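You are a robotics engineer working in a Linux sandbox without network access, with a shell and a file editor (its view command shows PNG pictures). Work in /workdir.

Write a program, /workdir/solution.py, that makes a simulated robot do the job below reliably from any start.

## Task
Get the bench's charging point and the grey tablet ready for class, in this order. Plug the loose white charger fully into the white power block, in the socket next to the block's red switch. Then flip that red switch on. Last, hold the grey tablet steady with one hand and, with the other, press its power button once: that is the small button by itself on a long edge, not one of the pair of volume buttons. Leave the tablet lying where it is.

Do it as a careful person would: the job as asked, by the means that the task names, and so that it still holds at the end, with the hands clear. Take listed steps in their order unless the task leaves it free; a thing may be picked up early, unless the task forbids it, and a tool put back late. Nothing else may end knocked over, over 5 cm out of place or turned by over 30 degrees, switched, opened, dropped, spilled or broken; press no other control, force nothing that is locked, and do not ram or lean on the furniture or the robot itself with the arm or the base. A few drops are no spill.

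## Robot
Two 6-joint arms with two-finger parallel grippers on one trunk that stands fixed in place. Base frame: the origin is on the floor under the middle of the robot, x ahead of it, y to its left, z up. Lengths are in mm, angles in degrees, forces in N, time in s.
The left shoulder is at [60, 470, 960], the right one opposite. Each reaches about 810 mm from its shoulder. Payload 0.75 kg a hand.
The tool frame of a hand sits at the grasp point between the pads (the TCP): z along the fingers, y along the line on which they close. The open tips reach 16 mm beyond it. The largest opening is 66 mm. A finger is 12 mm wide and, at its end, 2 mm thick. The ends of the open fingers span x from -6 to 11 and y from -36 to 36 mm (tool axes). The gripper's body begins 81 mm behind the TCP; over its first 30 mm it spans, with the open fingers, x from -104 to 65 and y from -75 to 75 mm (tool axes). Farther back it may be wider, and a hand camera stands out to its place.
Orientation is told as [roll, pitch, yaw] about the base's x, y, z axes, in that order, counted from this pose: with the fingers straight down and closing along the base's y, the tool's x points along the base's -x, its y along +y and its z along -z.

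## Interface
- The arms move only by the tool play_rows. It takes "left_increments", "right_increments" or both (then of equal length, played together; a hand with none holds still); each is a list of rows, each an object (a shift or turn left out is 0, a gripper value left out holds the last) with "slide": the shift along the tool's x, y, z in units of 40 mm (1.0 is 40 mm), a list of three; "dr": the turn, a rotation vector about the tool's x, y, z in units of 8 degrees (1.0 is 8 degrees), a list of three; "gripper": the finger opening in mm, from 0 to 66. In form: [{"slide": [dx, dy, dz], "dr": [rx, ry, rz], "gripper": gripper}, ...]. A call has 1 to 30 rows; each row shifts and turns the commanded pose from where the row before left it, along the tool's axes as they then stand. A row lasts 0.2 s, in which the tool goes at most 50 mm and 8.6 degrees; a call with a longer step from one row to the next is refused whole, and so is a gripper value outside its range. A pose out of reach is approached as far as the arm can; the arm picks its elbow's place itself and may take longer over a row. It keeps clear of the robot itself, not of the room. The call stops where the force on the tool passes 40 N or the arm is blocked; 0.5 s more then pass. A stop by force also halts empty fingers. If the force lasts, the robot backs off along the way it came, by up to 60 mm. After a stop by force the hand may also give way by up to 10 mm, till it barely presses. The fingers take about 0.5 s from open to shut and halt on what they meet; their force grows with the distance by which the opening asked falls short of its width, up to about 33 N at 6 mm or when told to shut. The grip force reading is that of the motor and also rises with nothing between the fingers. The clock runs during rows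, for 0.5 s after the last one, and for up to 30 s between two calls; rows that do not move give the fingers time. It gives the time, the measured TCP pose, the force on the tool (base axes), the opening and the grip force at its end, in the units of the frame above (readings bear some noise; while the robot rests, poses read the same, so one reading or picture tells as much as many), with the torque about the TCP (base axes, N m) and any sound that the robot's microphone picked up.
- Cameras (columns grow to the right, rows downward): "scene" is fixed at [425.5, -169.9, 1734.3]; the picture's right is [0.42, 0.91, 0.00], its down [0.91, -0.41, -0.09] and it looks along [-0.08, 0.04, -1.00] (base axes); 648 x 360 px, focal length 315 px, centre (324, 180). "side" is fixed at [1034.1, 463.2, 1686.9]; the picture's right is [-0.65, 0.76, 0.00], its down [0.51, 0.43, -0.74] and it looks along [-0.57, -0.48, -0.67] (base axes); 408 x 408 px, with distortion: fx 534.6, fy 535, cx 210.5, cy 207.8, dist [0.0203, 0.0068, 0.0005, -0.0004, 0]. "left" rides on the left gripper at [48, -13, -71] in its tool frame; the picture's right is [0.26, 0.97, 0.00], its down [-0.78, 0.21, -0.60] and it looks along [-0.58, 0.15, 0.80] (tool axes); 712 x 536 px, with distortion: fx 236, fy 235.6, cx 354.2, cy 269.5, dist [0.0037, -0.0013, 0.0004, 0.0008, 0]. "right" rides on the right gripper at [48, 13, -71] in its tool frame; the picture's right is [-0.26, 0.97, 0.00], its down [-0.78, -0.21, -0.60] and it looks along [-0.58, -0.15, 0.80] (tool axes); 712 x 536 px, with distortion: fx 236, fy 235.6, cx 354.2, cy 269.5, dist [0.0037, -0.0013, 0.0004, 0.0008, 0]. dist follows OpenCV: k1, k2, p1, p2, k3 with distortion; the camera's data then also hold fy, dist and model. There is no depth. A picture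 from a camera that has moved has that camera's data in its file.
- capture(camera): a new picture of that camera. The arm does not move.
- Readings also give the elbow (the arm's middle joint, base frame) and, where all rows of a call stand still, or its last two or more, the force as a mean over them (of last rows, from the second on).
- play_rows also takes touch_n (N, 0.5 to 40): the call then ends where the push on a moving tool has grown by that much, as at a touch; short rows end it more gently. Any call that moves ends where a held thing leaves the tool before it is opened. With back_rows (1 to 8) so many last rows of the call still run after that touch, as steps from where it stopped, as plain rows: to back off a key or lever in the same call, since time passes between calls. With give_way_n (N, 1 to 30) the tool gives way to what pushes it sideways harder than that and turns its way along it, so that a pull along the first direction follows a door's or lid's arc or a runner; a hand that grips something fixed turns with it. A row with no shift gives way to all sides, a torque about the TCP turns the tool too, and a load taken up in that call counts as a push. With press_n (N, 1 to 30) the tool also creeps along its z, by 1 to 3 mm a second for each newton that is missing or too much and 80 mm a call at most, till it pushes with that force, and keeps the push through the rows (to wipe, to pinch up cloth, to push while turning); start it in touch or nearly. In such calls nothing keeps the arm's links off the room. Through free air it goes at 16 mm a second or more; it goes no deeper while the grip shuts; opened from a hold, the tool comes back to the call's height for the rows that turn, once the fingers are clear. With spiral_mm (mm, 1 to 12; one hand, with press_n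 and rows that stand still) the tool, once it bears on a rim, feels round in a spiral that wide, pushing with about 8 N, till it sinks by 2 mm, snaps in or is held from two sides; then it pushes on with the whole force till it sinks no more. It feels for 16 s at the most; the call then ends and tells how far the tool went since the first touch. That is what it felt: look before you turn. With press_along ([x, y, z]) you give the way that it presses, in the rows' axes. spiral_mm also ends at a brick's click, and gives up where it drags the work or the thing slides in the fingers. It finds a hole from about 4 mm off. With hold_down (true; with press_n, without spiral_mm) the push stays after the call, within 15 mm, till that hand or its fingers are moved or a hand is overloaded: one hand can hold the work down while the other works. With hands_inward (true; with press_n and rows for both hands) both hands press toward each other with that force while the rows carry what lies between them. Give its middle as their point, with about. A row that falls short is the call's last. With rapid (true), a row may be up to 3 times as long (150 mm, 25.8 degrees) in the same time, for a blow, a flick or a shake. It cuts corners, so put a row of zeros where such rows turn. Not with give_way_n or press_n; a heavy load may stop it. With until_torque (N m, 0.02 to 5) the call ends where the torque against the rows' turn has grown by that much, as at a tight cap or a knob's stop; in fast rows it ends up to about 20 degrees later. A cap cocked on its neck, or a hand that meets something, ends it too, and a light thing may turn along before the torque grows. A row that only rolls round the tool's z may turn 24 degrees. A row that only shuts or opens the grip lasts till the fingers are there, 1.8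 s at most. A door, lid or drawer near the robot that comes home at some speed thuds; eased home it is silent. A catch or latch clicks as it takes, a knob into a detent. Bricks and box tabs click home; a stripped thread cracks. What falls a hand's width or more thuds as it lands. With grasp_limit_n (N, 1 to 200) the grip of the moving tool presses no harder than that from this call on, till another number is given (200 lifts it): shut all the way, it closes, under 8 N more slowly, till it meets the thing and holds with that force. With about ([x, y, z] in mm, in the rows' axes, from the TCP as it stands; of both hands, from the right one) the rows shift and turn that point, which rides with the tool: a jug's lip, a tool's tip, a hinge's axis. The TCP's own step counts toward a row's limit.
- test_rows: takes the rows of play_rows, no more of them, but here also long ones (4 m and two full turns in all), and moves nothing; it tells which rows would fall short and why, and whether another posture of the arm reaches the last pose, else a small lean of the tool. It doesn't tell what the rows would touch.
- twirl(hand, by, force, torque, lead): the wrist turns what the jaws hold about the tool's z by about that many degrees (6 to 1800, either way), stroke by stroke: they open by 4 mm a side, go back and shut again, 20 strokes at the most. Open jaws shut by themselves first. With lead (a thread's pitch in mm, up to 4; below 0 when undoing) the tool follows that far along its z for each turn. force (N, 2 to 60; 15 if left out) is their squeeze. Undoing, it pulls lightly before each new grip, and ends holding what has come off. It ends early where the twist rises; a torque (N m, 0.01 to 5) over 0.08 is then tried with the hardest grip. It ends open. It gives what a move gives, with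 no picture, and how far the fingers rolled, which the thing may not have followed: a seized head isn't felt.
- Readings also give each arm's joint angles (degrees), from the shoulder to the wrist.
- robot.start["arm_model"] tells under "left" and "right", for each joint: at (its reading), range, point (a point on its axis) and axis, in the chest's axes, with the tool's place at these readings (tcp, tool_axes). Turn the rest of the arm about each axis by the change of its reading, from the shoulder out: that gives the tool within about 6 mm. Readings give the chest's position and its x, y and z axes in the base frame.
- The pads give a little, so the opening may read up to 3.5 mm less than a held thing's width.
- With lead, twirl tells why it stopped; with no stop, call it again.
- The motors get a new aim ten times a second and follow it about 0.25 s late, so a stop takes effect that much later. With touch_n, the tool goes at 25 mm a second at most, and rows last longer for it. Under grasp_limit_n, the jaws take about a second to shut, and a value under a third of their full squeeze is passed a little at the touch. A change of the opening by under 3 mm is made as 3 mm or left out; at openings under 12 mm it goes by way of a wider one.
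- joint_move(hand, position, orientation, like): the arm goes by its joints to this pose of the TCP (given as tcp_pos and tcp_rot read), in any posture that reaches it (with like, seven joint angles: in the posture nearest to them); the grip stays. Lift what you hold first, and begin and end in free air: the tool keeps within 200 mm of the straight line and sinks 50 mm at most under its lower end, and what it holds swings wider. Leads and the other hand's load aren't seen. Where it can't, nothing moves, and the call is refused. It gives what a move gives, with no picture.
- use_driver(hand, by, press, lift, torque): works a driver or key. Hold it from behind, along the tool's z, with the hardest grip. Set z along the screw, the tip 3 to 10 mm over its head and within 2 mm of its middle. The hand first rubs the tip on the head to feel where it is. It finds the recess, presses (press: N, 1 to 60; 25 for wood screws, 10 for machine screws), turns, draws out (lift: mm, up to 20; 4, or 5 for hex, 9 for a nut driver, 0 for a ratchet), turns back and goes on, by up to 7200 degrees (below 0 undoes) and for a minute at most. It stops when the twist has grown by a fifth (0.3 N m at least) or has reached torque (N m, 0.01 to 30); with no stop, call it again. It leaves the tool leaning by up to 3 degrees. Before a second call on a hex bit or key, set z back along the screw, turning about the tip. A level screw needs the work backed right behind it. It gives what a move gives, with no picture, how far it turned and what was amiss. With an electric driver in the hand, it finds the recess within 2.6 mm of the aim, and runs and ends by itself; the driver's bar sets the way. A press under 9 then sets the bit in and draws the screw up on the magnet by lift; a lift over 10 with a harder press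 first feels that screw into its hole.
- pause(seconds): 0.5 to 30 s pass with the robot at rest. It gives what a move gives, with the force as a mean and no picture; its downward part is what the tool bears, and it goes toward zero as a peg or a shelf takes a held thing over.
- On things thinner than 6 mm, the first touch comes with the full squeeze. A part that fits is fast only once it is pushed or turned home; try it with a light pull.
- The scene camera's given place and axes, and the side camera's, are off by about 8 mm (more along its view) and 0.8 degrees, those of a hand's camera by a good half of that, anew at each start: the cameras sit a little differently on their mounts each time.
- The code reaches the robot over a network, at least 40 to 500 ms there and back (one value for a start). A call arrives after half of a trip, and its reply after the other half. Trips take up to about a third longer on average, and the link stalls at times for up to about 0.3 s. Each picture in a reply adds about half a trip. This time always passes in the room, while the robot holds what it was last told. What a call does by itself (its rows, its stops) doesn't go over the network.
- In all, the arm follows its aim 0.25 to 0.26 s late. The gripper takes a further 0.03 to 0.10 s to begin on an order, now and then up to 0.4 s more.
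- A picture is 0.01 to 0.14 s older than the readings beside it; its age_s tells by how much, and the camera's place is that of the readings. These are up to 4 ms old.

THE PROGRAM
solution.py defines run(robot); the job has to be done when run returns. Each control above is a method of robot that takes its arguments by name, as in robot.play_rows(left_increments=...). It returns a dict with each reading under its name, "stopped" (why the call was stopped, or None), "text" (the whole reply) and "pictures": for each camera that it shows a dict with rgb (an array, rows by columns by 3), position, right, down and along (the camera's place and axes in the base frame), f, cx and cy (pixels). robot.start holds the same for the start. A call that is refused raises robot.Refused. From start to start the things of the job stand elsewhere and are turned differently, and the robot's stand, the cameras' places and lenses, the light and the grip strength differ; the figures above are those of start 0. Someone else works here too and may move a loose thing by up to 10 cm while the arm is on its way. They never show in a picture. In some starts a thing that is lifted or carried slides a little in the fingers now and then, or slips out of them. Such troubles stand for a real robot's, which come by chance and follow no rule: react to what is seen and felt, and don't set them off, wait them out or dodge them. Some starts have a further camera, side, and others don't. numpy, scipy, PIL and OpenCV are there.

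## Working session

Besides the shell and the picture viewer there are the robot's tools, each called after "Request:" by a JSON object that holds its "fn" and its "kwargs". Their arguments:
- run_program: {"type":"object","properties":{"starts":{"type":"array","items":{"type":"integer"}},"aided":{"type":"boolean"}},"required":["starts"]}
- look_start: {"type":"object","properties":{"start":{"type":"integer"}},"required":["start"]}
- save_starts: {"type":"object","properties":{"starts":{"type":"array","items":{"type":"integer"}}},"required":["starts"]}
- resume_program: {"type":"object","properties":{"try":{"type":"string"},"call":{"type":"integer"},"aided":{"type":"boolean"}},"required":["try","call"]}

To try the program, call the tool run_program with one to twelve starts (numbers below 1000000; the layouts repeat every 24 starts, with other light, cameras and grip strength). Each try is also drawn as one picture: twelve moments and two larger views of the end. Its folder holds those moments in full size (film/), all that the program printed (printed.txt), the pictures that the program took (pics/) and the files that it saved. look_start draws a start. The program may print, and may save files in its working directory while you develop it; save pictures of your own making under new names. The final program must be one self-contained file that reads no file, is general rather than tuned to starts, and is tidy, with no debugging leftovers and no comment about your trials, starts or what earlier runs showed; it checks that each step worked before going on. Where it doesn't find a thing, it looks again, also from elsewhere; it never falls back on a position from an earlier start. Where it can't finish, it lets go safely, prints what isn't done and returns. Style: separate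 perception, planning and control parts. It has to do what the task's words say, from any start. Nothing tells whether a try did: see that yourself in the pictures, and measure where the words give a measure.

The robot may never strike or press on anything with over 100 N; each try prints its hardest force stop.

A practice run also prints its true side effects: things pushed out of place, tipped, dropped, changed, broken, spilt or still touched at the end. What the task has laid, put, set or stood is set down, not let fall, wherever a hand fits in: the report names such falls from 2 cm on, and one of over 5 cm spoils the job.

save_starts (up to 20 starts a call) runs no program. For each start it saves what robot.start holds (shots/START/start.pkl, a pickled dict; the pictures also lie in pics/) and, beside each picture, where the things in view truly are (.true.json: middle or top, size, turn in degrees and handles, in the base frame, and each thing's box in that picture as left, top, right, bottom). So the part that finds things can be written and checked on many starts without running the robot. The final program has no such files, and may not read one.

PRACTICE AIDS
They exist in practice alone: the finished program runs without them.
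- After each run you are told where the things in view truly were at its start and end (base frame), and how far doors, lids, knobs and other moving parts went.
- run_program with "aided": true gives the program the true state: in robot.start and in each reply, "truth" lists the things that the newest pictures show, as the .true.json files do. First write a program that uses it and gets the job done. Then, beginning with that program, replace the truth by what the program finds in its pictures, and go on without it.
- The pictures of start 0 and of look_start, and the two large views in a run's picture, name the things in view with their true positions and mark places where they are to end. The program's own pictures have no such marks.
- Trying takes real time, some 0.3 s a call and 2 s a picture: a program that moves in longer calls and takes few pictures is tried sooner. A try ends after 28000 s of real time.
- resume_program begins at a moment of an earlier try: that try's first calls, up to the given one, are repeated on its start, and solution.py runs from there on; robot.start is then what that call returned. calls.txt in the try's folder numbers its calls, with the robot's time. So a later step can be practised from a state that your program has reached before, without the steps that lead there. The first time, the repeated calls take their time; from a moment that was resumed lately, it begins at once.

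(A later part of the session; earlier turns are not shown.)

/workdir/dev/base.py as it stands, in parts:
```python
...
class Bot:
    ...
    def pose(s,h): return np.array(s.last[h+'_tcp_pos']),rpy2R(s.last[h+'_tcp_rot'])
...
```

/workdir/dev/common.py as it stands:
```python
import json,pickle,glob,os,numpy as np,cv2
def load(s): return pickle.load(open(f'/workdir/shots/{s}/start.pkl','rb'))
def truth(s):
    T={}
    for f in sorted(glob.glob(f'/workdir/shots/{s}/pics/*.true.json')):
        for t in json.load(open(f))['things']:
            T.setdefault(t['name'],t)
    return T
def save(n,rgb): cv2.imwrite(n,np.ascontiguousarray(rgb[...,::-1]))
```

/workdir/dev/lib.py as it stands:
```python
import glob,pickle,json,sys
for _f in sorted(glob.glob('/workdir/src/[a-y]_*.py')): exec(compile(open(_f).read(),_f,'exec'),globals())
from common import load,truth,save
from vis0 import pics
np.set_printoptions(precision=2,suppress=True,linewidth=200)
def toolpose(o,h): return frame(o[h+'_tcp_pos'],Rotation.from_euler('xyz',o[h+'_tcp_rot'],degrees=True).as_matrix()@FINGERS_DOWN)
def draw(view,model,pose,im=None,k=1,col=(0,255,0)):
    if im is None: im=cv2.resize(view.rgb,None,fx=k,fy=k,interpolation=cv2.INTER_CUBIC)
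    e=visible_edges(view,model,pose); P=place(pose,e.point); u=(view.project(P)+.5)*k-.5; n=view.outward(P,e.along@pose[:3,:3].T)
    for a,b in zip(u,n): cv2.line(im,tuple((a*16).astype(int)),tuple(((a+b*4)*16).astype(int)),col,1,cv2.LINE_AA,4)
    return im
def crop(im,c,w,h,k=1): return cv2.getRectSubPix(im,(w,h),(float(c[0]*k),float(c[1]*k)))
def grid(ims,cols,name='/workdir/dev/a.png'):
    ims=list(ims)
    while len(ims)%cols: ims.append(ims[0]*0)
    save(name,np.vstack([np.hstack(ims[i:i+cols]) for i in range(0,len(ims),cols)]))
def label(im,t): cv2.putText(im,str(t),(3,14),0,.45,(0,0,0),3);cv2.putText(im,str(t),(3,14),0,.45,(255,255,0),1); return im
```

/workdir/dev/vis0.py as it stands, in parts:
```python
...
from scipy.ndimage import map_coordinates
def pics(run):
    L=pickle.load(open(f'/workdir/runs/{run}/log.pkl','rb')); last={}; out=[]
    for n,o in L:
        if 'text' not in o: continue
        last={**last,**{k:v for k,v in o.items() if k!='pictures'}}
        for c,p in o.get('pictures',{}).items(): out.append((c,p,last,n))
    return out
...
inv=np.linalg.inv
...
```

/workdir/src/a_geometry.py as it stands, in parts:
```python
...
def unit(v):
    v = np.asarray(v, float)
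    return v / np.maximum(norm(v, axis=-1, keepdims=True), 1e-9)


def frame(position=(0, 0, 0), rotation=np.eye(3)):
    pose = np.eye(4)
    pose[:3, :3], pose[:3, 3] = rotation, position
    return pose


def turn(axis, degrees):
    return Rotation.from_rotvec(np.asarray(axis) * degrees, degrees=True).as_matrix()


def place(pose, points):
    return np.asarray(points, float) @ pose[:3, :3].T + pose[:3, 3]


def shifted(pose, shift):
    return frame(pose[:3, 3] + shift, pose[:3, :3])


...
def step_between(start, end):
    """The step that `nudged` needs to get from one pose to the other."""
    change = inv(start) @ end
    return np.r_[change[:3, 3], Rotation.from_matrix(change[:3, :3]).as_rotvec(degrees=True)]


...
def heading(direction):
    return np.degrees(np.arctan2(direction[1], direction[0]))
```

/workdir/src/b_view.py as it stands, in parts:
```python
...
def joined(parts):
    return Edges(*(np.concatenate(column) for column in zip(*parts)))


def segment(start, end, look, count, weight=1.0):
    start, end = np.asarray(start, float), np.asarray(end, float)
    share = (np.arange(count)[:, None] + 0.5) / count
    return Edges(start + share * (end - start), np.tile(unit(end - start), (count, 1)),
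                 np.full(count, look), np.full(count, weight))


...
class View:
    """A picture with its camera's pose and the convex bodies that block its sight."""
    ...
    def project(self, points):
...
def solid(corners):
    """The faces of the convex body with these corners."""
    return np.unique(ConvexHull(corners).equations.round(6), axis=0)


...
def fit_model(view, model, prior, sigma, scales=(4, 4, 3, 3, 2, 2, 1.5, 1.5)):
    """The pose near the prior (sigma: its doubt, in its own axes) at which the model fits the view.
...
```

View /workdir/dev/a.png

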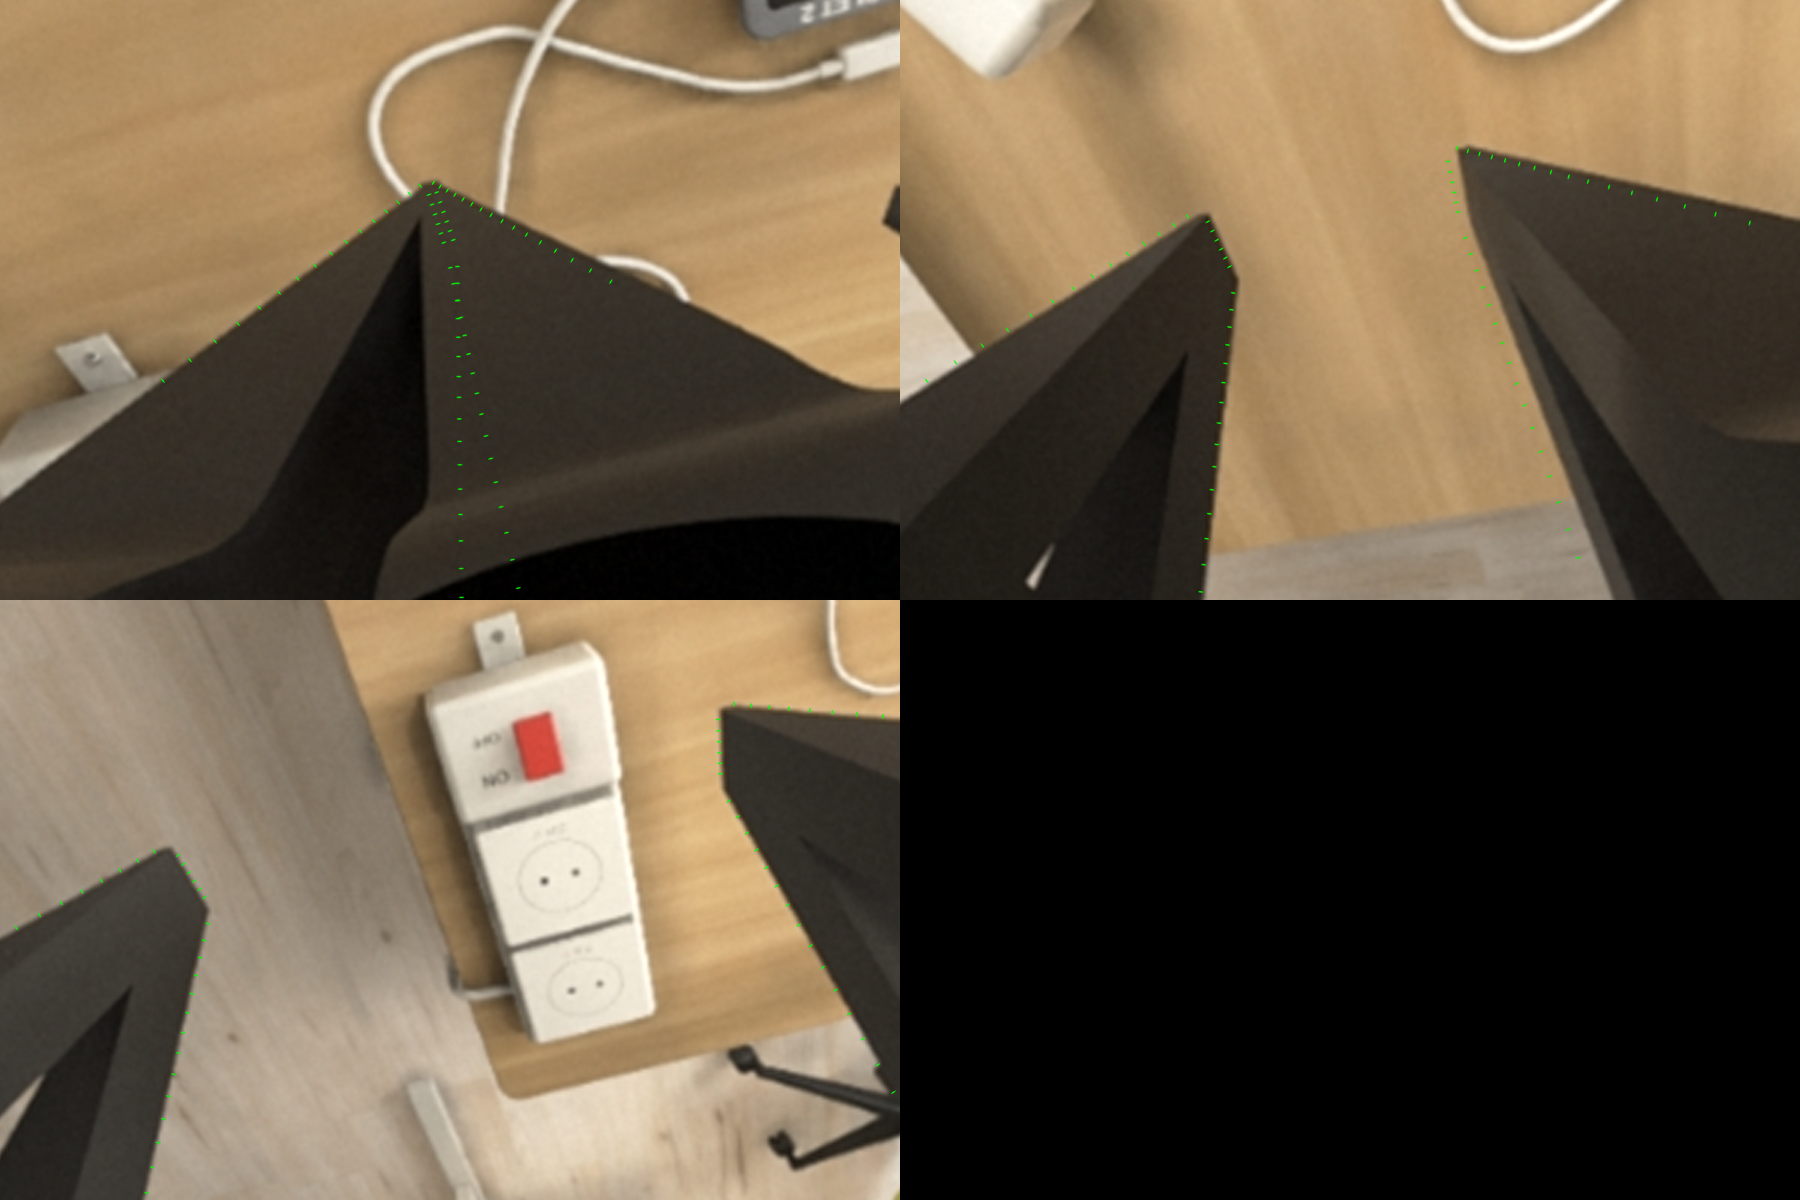

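```bash
cd /workdir/src; cat > m_plan.py <<'E'


# ======================================================================================
# Planning
# ======================================================================================

class Kinematics:
    """One arm's joints, from the model that the robot hands over at the start."""

    JOINTS = [0, 1, 3, 4, 5, 6]

    def __init__(self, start, hand):
        model = start["arm_model"][hand]
        chest = frame(start["chest position"], np.array(start["chest axes"]).T)
        self.zero = np.array(model["at"])[self.JOINTS]
        self.limits = np.array(model["range"])[self.JOINTS]
        self.points = place(chest, np.array(model["point"])[self.JOINTS])
        axes = unit(np.array(model["axis"])[self.JOINTS] @ chest[:3, :3].T)
        self.axes, self.crosses = axes, np.cross(np.eye(3), axes[:, None])
        self.tool = chest @ frame(model["tcp"], Rotation.from_matrix(np.array(model["tool_axes"]).T).as_matrix())
        self.shoulder = self.points[1]

    def links(self, joints):
        """For each joint, how far all that follows it has moved from its place at the start."""
        moved, links = np.eye(4), []
        for angle, cross, point in zip(np.radians(joints - self.zero), self.crosses, self.points):
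            rotation = np.eye(3) + np.sin(angle) * cross + (1 - np.cos(angle)) * cross @ cross
            moved = moved @ frame(point - rotation @ point, rotation)
            links.append(moved)
        return np.array(links)

    def forward(self, joints):
        return self.links(joints)[-1] @ self.tool

    def solve(self, pose, joints):
        """The joint angles near the given ones that reach the pose, or None."""
        joints, lever = np.array(joints, float), 200.0
        for _ in range(40):
            links = self.links(joints)
            tool = links[-1] @ self.tool
            twist = Rotation.from_matrix(pose[:3, :3] @ tool[:3, :3].T).as_rotvec()
            error = np.r_[pose[:3, 3] - tool[:3, 3], lever * twist]
            if norm(error) < 0.02:
                return joints
            axes = np.einsum("nij,nj->ni", links[:, :3, :3], self.axes)
            points = np.einsum("nij,nj->ni", links[:, :3, :3], self.points) + links[:, :3, 3]
            slopes = np.hstack([np.cross(axes, tool[:3, 3] - points), lever * axes]).T
            change = np.degrees(np.linalg.solve(slopes.T @ slopes + 9 * np.eye(6), slopes.T @ error))
            joints += change * min(1.0, 15.0 / np.abs(change).max())
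        return None

    def margin(self, joints):
        """Degrees left to the nearest joint limit, a straight elbow or a straight wrist."""
        if joints is None:
            return -1.0
        return min((joints - self.limits[:, 0]).min(), (self.limits[:, 1] - joints).min(),
                   joints[2] - 16.0, joints[4] - 8.0)

    def posture(self, pose):
        """The joint angles at a pose, with the elbow up and the forearm not rolled over."""
        wrist = place(pose, [0, 0, -200.0]) - self.shoulder
        joints = np.array([heading(wrist) * np.sign(self.axes[0, 2]), 35.0, 75.0, 0.0, 70.0, 0.0])
        twist = inv(self.forward(joints)) @ pose
        joints[5] = heading(twist[:3, 0]) * np.sign(self.axes[5] @ self.tool[:3, 2])
        joints = self.solve(pose, joints)
        if joints is not None:
            joints[5] = (joints[5] + 180) % 360 - 180
        return joints


def hand_axes(yaw, lean=0.0):
    """Fingers down and leaning toward the yaw direction, with the camera behind and below them."""
    return turn(Z, yaw) @ turn(Y, -lean) @ FINGERS_DOWN
E
cd ../dev; python3 - <<'E'
from lib import *
# platform: rectify scene views on a few heights
ims=[]
for s in (0,4,6,8):
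    v=View(load(s)['pictures']['scene']); row=[]
    for z in (820,870):
        Yg,Xg=np.meshgrid(np.arange(-700,700,2.),np.arange(0,300,2.));u=v.project(np.stack([Xg,Yg,0*Xg+z],-1)).astype('f4')
        im=cv2.remap(v.rgb,u,None,cv2.INTER_LINEAR);im=(255*(im/255.)**.6).astype('u1')
        for x in(150,200,250): cv2.line(im,(0,x//2),(700,x//2),(255,0,0))
        ims.append(label(im,f'{s} z{z} cam {v.eye}'))
grid(ims,2)
K=Kinematics(load(0),'right')
for s in range(24):
    T=truth(s);c=np.array(T['charger']['centre'])+[0,0,10];y=T['charger']['yaw'];so=np.array(T['desk socket']['centre'])+[0,0,32]
    out=[]
    for side in(180,0):
        for lean in(25,35,45):
            P=frame(c,hand_axes(y+side,lean));q=K.posture(P);q2=K.posture(P@frame([0,0,-60]));w=place(P,[0,0,-200])
            out.append(f"{min(K.margin(q),K.margin(q2)):4.0f}/{w[0]:3.0f}")
    print(s,c[:2],y,'nose',out[:3],'lead',out[3:],'sock',[round(K.margin(K.posture(frame(so+[0,0,h],hand_axes(90,l))))) for l in(25,35,45) for h in(0,50)])
E
```

```text
0 [291. -62.] -65.0 nose ['  27/327', '  30/339', '  28/351'] lead ['  18/255', '  11/243', '  -1/231'] sock [9, 13, 9, 13, 7, 12]
1 [296. -56.] -150.0 nose ['  14/223', '  13/197', '  22/174'] lead ['  12/369', '  -1/395', '  -1/418'] sock [9, 13, 9, 13, 7, 12]
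2 [ 282. -137.] 130.0 nose ['  31/228', '  26/208', '  21/191'] lead ['  32/336', '  33/356', '  30/373'] sock [9, 13, 9, 13, 7, 12]
3 [350.  -7.] 3.0 nose ['  -4/434', '  -1/465', '  -1/491'] lead ['  21/266', '  21/235', '  19/209'] sock [18, 23, 18, 23, 16, 22]
4 [ 325. -144.] 146.0 nose ['  32/255', '  29/230', '  25/208'] lead ['  30/395', '  27/420', '  22/442'] sock [20, 25, 19, 25, 17, 23]
5 [348. -20.] -103.0 nose ['  15/329', '   7/322', '  13/316'] lead ['  -1/367', '  -1/374', '  -1/380'] sock [5, 9, 6, 11, 5, 10]
6 [ 237. -100.] 145.0 nose ['  31/168', '  27/143', '  22/121'] lead ['  34/306', '  31/331', '  27/353'] sock [18, 23, 18, 23, 16, 22]
7 [321. -87.] -95.0 nose ['  12/314', '  13/311', '  22/309'] lead ['  14/328', '   0/331', '  -5/333'] sock [5, 9, 6, 11, 5, 10]
8 [289. -77.] -78.0 nose ['  19/307', '  21/313', '  29/318'] lead ['  18/271', '  10/265', '  -8/260'] sock [5, 9, 6, 11, 5, 10]
9 [239. -68.] -127.0 nose ['   1/188', '   4/170', '   6/154'] lead ['   4/290', '   4/308', '  -1/324'] sock [18, 23, 18, 23, 16, 22]
10 [367.  49.] 112.0 nose ['  -1/335', '  -1/324', '  -1/314'] lead ['  11/399', '  12/410', '  11/420'] sock [-2, 1, 1, 6, 2, 7]
11 [352.   5.] -53.0 nose ['  16/403', '  15/421', '  12/437'] lead ['  -1/301', '  -1/283', '  -1/267'] sock [-2, 1, 1, 6, 2, 7]
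12 [320.   6.] 78.0 nose ['  -1/338', '  -1/344', '  -1/349'] lead ['  15/302', '   5/296', '  10/291'] sock [-2, 1, 1, 6, 2, 7]
13 [331. -30.] 69.0 nose ['  -5/361', '  -1/372', '  -1/382'] lead ['   9/301', '  -0/290', '  11/280'] sock [18, 23, 18, 23, 16, 22]
14 [408.  11.] 70.0 nose ['  -1/437', '  -1/447', '  -1/456'] lead ['  19/379', '  10/369', '   7/360'] sock [5, 9, 6, 11, 5, 10]
15 [279. -90.] -39.0 nose ['  30/345', '  28/368', '  24/389'] lead ['  27/213', '  23/190', '  19/169'] sock [9, 13, 9, 13, 7, 12]
16 [ 404. -158.] 116.0 nose ['  22/367', '  18/354', '  13/342'] lead ['  29/441', '  26/454', '  23/466'] sock [9, 13, 9, 13, 7, 12]
17 [362. -39.] -40.0 nose ['  17/427', '  14/450', '  11/470'] lead ['  14/297', '  10/274', '   6/254'] sock [5, 9, 6, 11, 5, 10]
18 [306. -75.] -6.0 nose ['  20/390', '  15/420', '   8/447'] lead ['  30/222', '  29/192', '  26/165'] sock [18, 23, 18, 23, 16, 22]
19 [350. -57.] 53.0 nose ['  -3/401', '  -1/419', '  -1/435'] lead ['   6/299', ' -11/281', ' -27/265'] sock [5, 9, 6, 11, 5, 10]
20 [ 392. -140.] -60.0 nose ['  28/434', '  26/449', '  22/463'] lead ['  22/350', '  18/335', '  12/321'] sock [9, 13, 9, 13, 7, 12]
21 [305. -73.] -82.0 nose ['  18/317', '  19/321', '  27/325'] lead ['  15/293', '   4/289', '  -2/285'] sock [5, 9, 6, 11, 5, 10]
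22 [324. -30.] -19.0 nose ['  15/404', '  10/432', '   5/458'] lead ['  21/244', '  19/216', '  16/190'] sock [5, 9, 6, 11, 5, 10]
23 [305. -56.] 108.0 nose ['  14/279', '   4/270', '  -2/261'] lead ['  25/331', '  26/340', '  28/349'] sock [-2, 1, 1, 6, 2, 7]
```

View /workdir/dev/a.png

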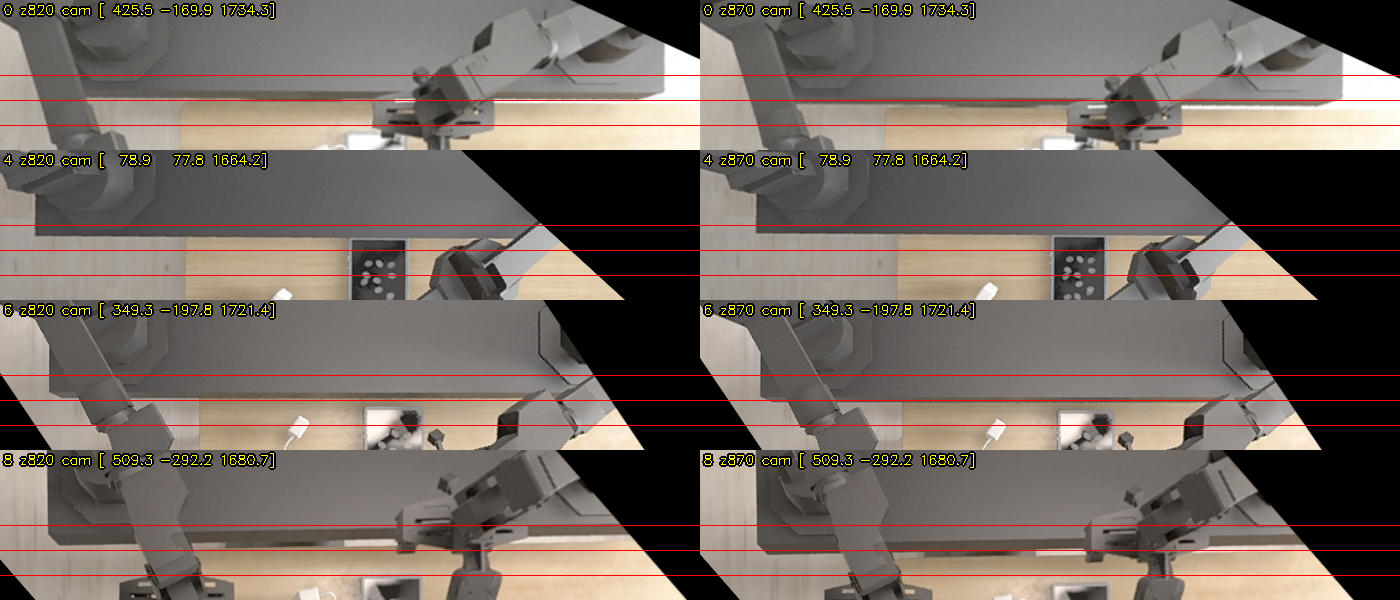

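```bash
cd /workdir/dev; python3 - <<'E'
from lib import *
M=np.array([step_between(np.eye(4),inv(toolpose(o,c))@View(p).pose) for c,p,o,n in pics('005_start0') if c=='right']);print(M.mean(0),M.std(0),M[0])
for h in('right','left'):
  M=[]
  for s in range(40):
    d=load(s);M.append(step_between(np.eye(4),inv(toolpose(d,h))@View(d['pictures'][h]).pose))
  M=np.array(M);print(M.mean(0),M.std(0))
E
cd ../src; cat >> c_models.py <<'E'


# Finger: its outline from the tip back, in the tool's axes and for an opening of zero.
FINGER_TIP = np.array([[8.4, 0.3, 16.8], [-1.8, 0.15, 16.8]])
FINGER_SLOPES = np.array([[0.21, 0.415, -1.0], [-0.333, 0.084, -1.0]])


def finger_model(opening):
    parts = []
    for side in (1, -1):
        tip = FINGER_TIP + opening / 2 * Y
        chain = np.array([tip[0] + 40 * FINGER_SLOPES[0], tip[0], tip[1], tip[1] + 40 * FINGER_SLOPES[1]])
        chain = (chain * [1, side, 1])[::side]
        parts += [segment(a, b, DARKER, count) for a, b, count in zip(chain, chain[1:], (16, 5, 16))]
    edges = joined(parts)
    return lambda eye: edges


def finger_solids(tool, opening):
    """Bodies slightly larger than the two fingers."""
    corners = [(x, y, 18.0) for x in (-3.5, 10.0) for y in (-0.5, 2.0)]
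    corners += [(x, y, -50.0) for x in (-26.0, 25.0) for y in (4.0, 32.0)]
    return [solid(place(tool, (np.array(corners) + opening / 2 * Y) * [1, side, 1])) for side in (1, -1)]
E
cat >> m_plan.py <<'E'


def route(kinematics, joints, target, stride):
    """Joint angles, one set a row, that take the tool along a straight line to the target, or None."""
    start = kinematics.forward(joints)
    distance, angle = gap(start, target)
    goal = kinematics.solve(target, joints) if angle < 20 and distance < 120 else kinematics.posture(target)
    if goal is None:
        return None
    count = int(max(distance / stride, angle / 6.0, np.abs(goal - joints).max() / 7.0)) + 1
    path = []
    for share in np.arange(1, count + 1) / count:
        blend = joints + share * (goal - joints)
        pose = kinematics.forward(blend)
        pose[:3, 3] = start[:3, 3] + share * (target[:3, 3] - start[:3, 3])
        solved = kinematics.solve(pose, blend)
        path.append(solved if kinematics.margin(solved) > -4 and np.abs(solved - blend).max() < 45 else blend)
    return path
E
cat > p_control.py <<'E'


# ======================================================================================
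# Control
# ======================================================================================

class Trouble(Exception):
    """A step could not be done."""


class Arm:
    """One arm with its gripper and camera."""

    # Friction lets each joint rest this far to either side of its command.
    PLAY = np.array([0.15, 1.2, 0.4, 0.3, 0.35, 0.3])
    OPEN = 66.0

    def __init__(self, robot, hand):
        self.robot, self.hand = robot, hand
        self.kinematics = Kinematics(robot.start, hand)
        self.slack = np.zeros(6)
        self.read(robot.start)
        self.stated_mount = self.mount = inv(self.pose) @ View(robot.start["pictures"][hand]).pose

    def read(self, reply):
        self.reply = reply
        rotation = Rotation.from_euler("xyz", reply[self.hand + "_tcp_rot"], degrees=True).as_matrix()
        self.pose = frame(reply[self.hand + "_tcp_pos"], rotation @ FINGERS_DOWN)
        rough = np.array(reply[self.hand + "_joint angles"])[Kinematics.JOINTS]
        exact = self.kinematics.solve(self.pose, rough)
        self.joints = rough if exact is None else exact
        self.force = np.array(reply[self.hand + "_ft_force"])
        self.opening = reply[self.hand + "_width"]

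    def play(self, rows, **options):
        for first in range(0, len(rows), 30):
            self.read(self.robot.play_rows(**{self.hand + "_increments": rows[first:first + 30]}, **options))
            if self.reply["stopped"]:
                break
        return self.reply["stopped"]

    @staticmethod
    def rows_through(poses):
        rows = []
        for start, end in zip(poses, poses[1:]):
            step = step_between(start, end)
            count = int(max(norm(step[:3]) / 45.0, norm(step[3:]) / 8.0)) + 1
            for done in range(count):
                slide = turn(step[3:], -done / count) @ step[:3]
                rows.append({"slide": (slide / count / 40).tolist(), "dr": (step[3:] / count / 8).tolist()})
        return rows

    def follow(self, path, **options):
        """Play a joint path, with the commands leading each joint by its friction."""
        start, slack = self.joints, self.slack
        aims = [start + slack]
        for before, after in zip([start] + path, path):
            slack = np.clip(slack + 8 * (after - before), -self.PLAY, self.PLAY)
            if len(aims) == 1 and len(path) > 1 and np.abs(slack - self.slack).max() > 0.8:
                aims.append(start + slack)
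            aims.append(after + slack)
        limits = self.kinematics.limits
        aims = np.clip(aims, limits[:, 0] + 1, limits[:, 1] - 1)
        stopped = self.play(self.rows_through([self.kinematics.forward(aim) for aim in aims]), **options)
        self.slack = np.clip(aims[-1] - self.joints, -self.PLAY, self.PLAY)
        return stopped

    def move(self, target, stride=35.0, within=None, tries=4):
        """Go to a pose; with a tolerance, correct until the readings are that near to it."""
        for _ in range(tries if within else 1):
            path = route(self.kinematics, self.joints, target, stride)
            if path is None:
                raise Trouble(f"the {self.hand} hand cannot reach {target[:3, 3].round()}")
            stopped = self.follow(path)
            if stopped:
                raise Trouble(f"the {self.hand} arm was stopped: {stopped}")
            distance, angle = gap(self.pose, target)
            if within and distance < within and angle < max(within, 0.8):
                break

    def grip(self, opening, **options):
        self.play([{"gripper": float(opening)}, {}], **options)

    def look(self):
        picture = self.robot.capture(camera=self.hand)["pictures"][self.hand]
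        view = View(picture)
        self.pose = view.pose @ inv(self.stated_mount)
        view.pose = self.pose @ self.mount
        view.blockers = finger_solids(self.pose, self.opening)
        return view

    def calibrate_camera(self):
        """Find where the camera really sits on the hand, from the outline of the open fingers."""
        view = self.look()
        view.pose, view.blockers = self.stated_mount, []
        fit = fit_model(view, finger_model(self.opening), np.eye(4), [4, 4, 5, 0.4, 0.4, 0.4])
        if fit.support > 0.6:
            self.mount = inv(fit.pose) @ self.stated_mount
        return fit.support > 0.6
E
cat > ../dev/rec.py <<'E'

import pickle as _pk, time as _tm
np.set_printoptions(precision=2,suppress=True,linewidth=200)
LOG=[]; _NOTES=[]
def note(*a):
    _NOTES.append(' '.join(str(x) for x in a)); open('notes.txt','a').write(_NOTES[-1]+'\n')
class Rec:
    def __init__(s,r): s._r=r; s.start=r.start; s.Refused=r.Refused; LOG.append(('start',r.start))
    def __getattr__(s,n):
        def f(**k):
            o=getattr(s._r,n)(**k); LOG.append((n,o)); s.n=len(LOG)-1
            if o.get('truth'): s.truth={**getattr(s,'truth',{}),**{t['name']:t for t in o['truth'][::-1]}}
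            return o
        return f
def dump():
    for n,o in LOG:
        for p in o.get('pictures',{}).values():
            if not isinstance(p['rgb'],bytes): p['rgb']=cv2.imencode('.webp',np.ascontiguousarray(p['rgb'][...,::-1]),[cv2.IMWRITE_WEBP_QUALITY,101])[1].tobytes()
    _pk.dump(LOG,open('log.pkl','wb'))
def tag(name,**k): LOG.append(('tag',dict(name=name,**k)))
def say(arm,t=''):
    o=arm.reply; extra=[l for l in o['text'].split('\n') if not l.startswith(('left','right','chest','clock'))]
    note(len([1 for n,_ in LOG if n not in('tag','start')]),t,'t',o['clock'],arm.pose[:3,3],'q',arm.joints.round(1),'F',arm.force,'w',arm.opening,o[arm.hand+'_gripper_force'],extra or '')
E
cat > ../dev/e3.py <<'E'
def run(robot):
    robot=Rec(robot); T={t['name']:t for t in robot.start['truth'][::-1]}
    try:
        R,L=Arm(robot,'right'),Arm(robot,'left')
        L.move(frame([330,380,1000],hand_axes(0)))
        so=np.array(T['desk socket']['centre'])+[0,0,10]; ch=np.array(T['charger']['centre'])+[0,0,9.5]; yaw=T['charger']['yaw']
        tb=np.array([so[0]-287,so[1]+355,715.]); tag('truth',so=so,ch=ch,yaw=yaw,tb=tb)
        def shot(name,P,**k):
            R.move(P,**k); say(R,name+str(gap(R.pose,P))); tag(name); R.look()
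        R.move(frame([330,-400,950],hand_axes(0))); tag('scene'); robot.capture(camera='scene')
        shot('blk',frame(so+[-60,0,140],hand_axes(20,10)))
        R.calibrate_camera(); tag('mount',mount=R.mount,stated=R.stated_mount)
        shot('blk',frame(so+[-20,-20,80],hand_axes(20,25)))
        shot('blk',frame(so+[0,-30,75],hand_axes(90,35)),within=1.5)
        R.move(frame(so+[-60,0,140],hand_axes(45,15)))
        shot('tab',frame(tb+[60,-100,150],hand_axes(90,0)))
        R.grip(40); tag('grip'); R.look(); R.grip(66)
        shot('chtop',frame(ch+[0,0,110],hand_axes(60,0)))
        best=None
        for side in(180,0):
          for lean in (35,30,25):
            P=frame(ch+[0,0,10],hand_axes(yaw+side,lean)); m=min(R.kinematics.margin(R.kinematics.posture(shifted(P@frame([0,0,-d]),[0,0,h]))) for d,h in((0,0),(70,20)))
            if place(P,[0,0,-250])[0]<235: continue
            sc=min(m,10)+lean*.3+(side==180)*3
            if m>0 and (best is None or sc>best[0]): best=(sc,P,side,lean)
        note('grasp',best[2:]);P=best[1]
        R.move(shifted(P@frame([0,0,-70]),[0,0,70]))
        shot('chlean',shifted(P@frame([0,0,-70]),[0,0,20]),within=3)
        shot('chlean',shifted(P@frame([0,0,-55]),[0,0,5]),within=3)
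    finally: dump()
E
cat > ../dev/mk.sh <<'E'
#!/bin/bash
cd /workdir; cat src/[a-y]_*.py dev/rec.py dev/$1 > solution.py; python3 -m py_compile solution.py
E
chmod +x ../dev/mk.sh; ../dev/mk.sh e3.py
python3 - <<'E'
p='/workdir/dev/vis0.py';s=open(p).read()
s=s.replace("""    L=pickle.load(open(f'/workdir/runs/{run}/log.pkl','rb')); last={}; out=[]
    for n,o in L:
""","""    L=getlog(run); last={}; out=[]; tg=None
    for n,o in L:
        if n=='tag': tg=o
""").replace("out.append((c,p,last,n))","out.append((c,p,last,tg))").replace("def pics(run):","""def getlog(run):
    L=pickle.load(open(f'/workdir/runs/{run}/log.pkl','rb'))
    for n,o in L:
        for p in o.get('pictures',{}).values():
            if isinstance(p['rgb'],bytes): p['rgb']=cv2.imdecode(np.frombuffer(p['rgb'],'u1'),1)[...,::-1].copy()
    return L
def pics(run):""")
open(p,'w').write(s)
E
sed -i 's/from vis0 import pics/from vis0 import pics,getlog/' ../dev/lib.py; df -h /workdir | tail -1
```

```text
[ 48.83  12.59 -70.41 -25.66 -33.33 100.79] [0.55 0.44 0.34 0.08 0.08 0.09] [ 47.91  12.22 -70.17 -25.63 -33.42 100.8 ]
[ 47.97  12.56 -70.13 -25.67 -33.36 100.79] [0.56 0.43 0.29 0.05 0.07 0.06]
[ 48.05 -12.72 -71.26 -31.15 -23.98  72.43] [0.2  0.18 0.23 0.06 0.05 0.07]
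/dev/vda        252G  1.8G   80G   3% /
```

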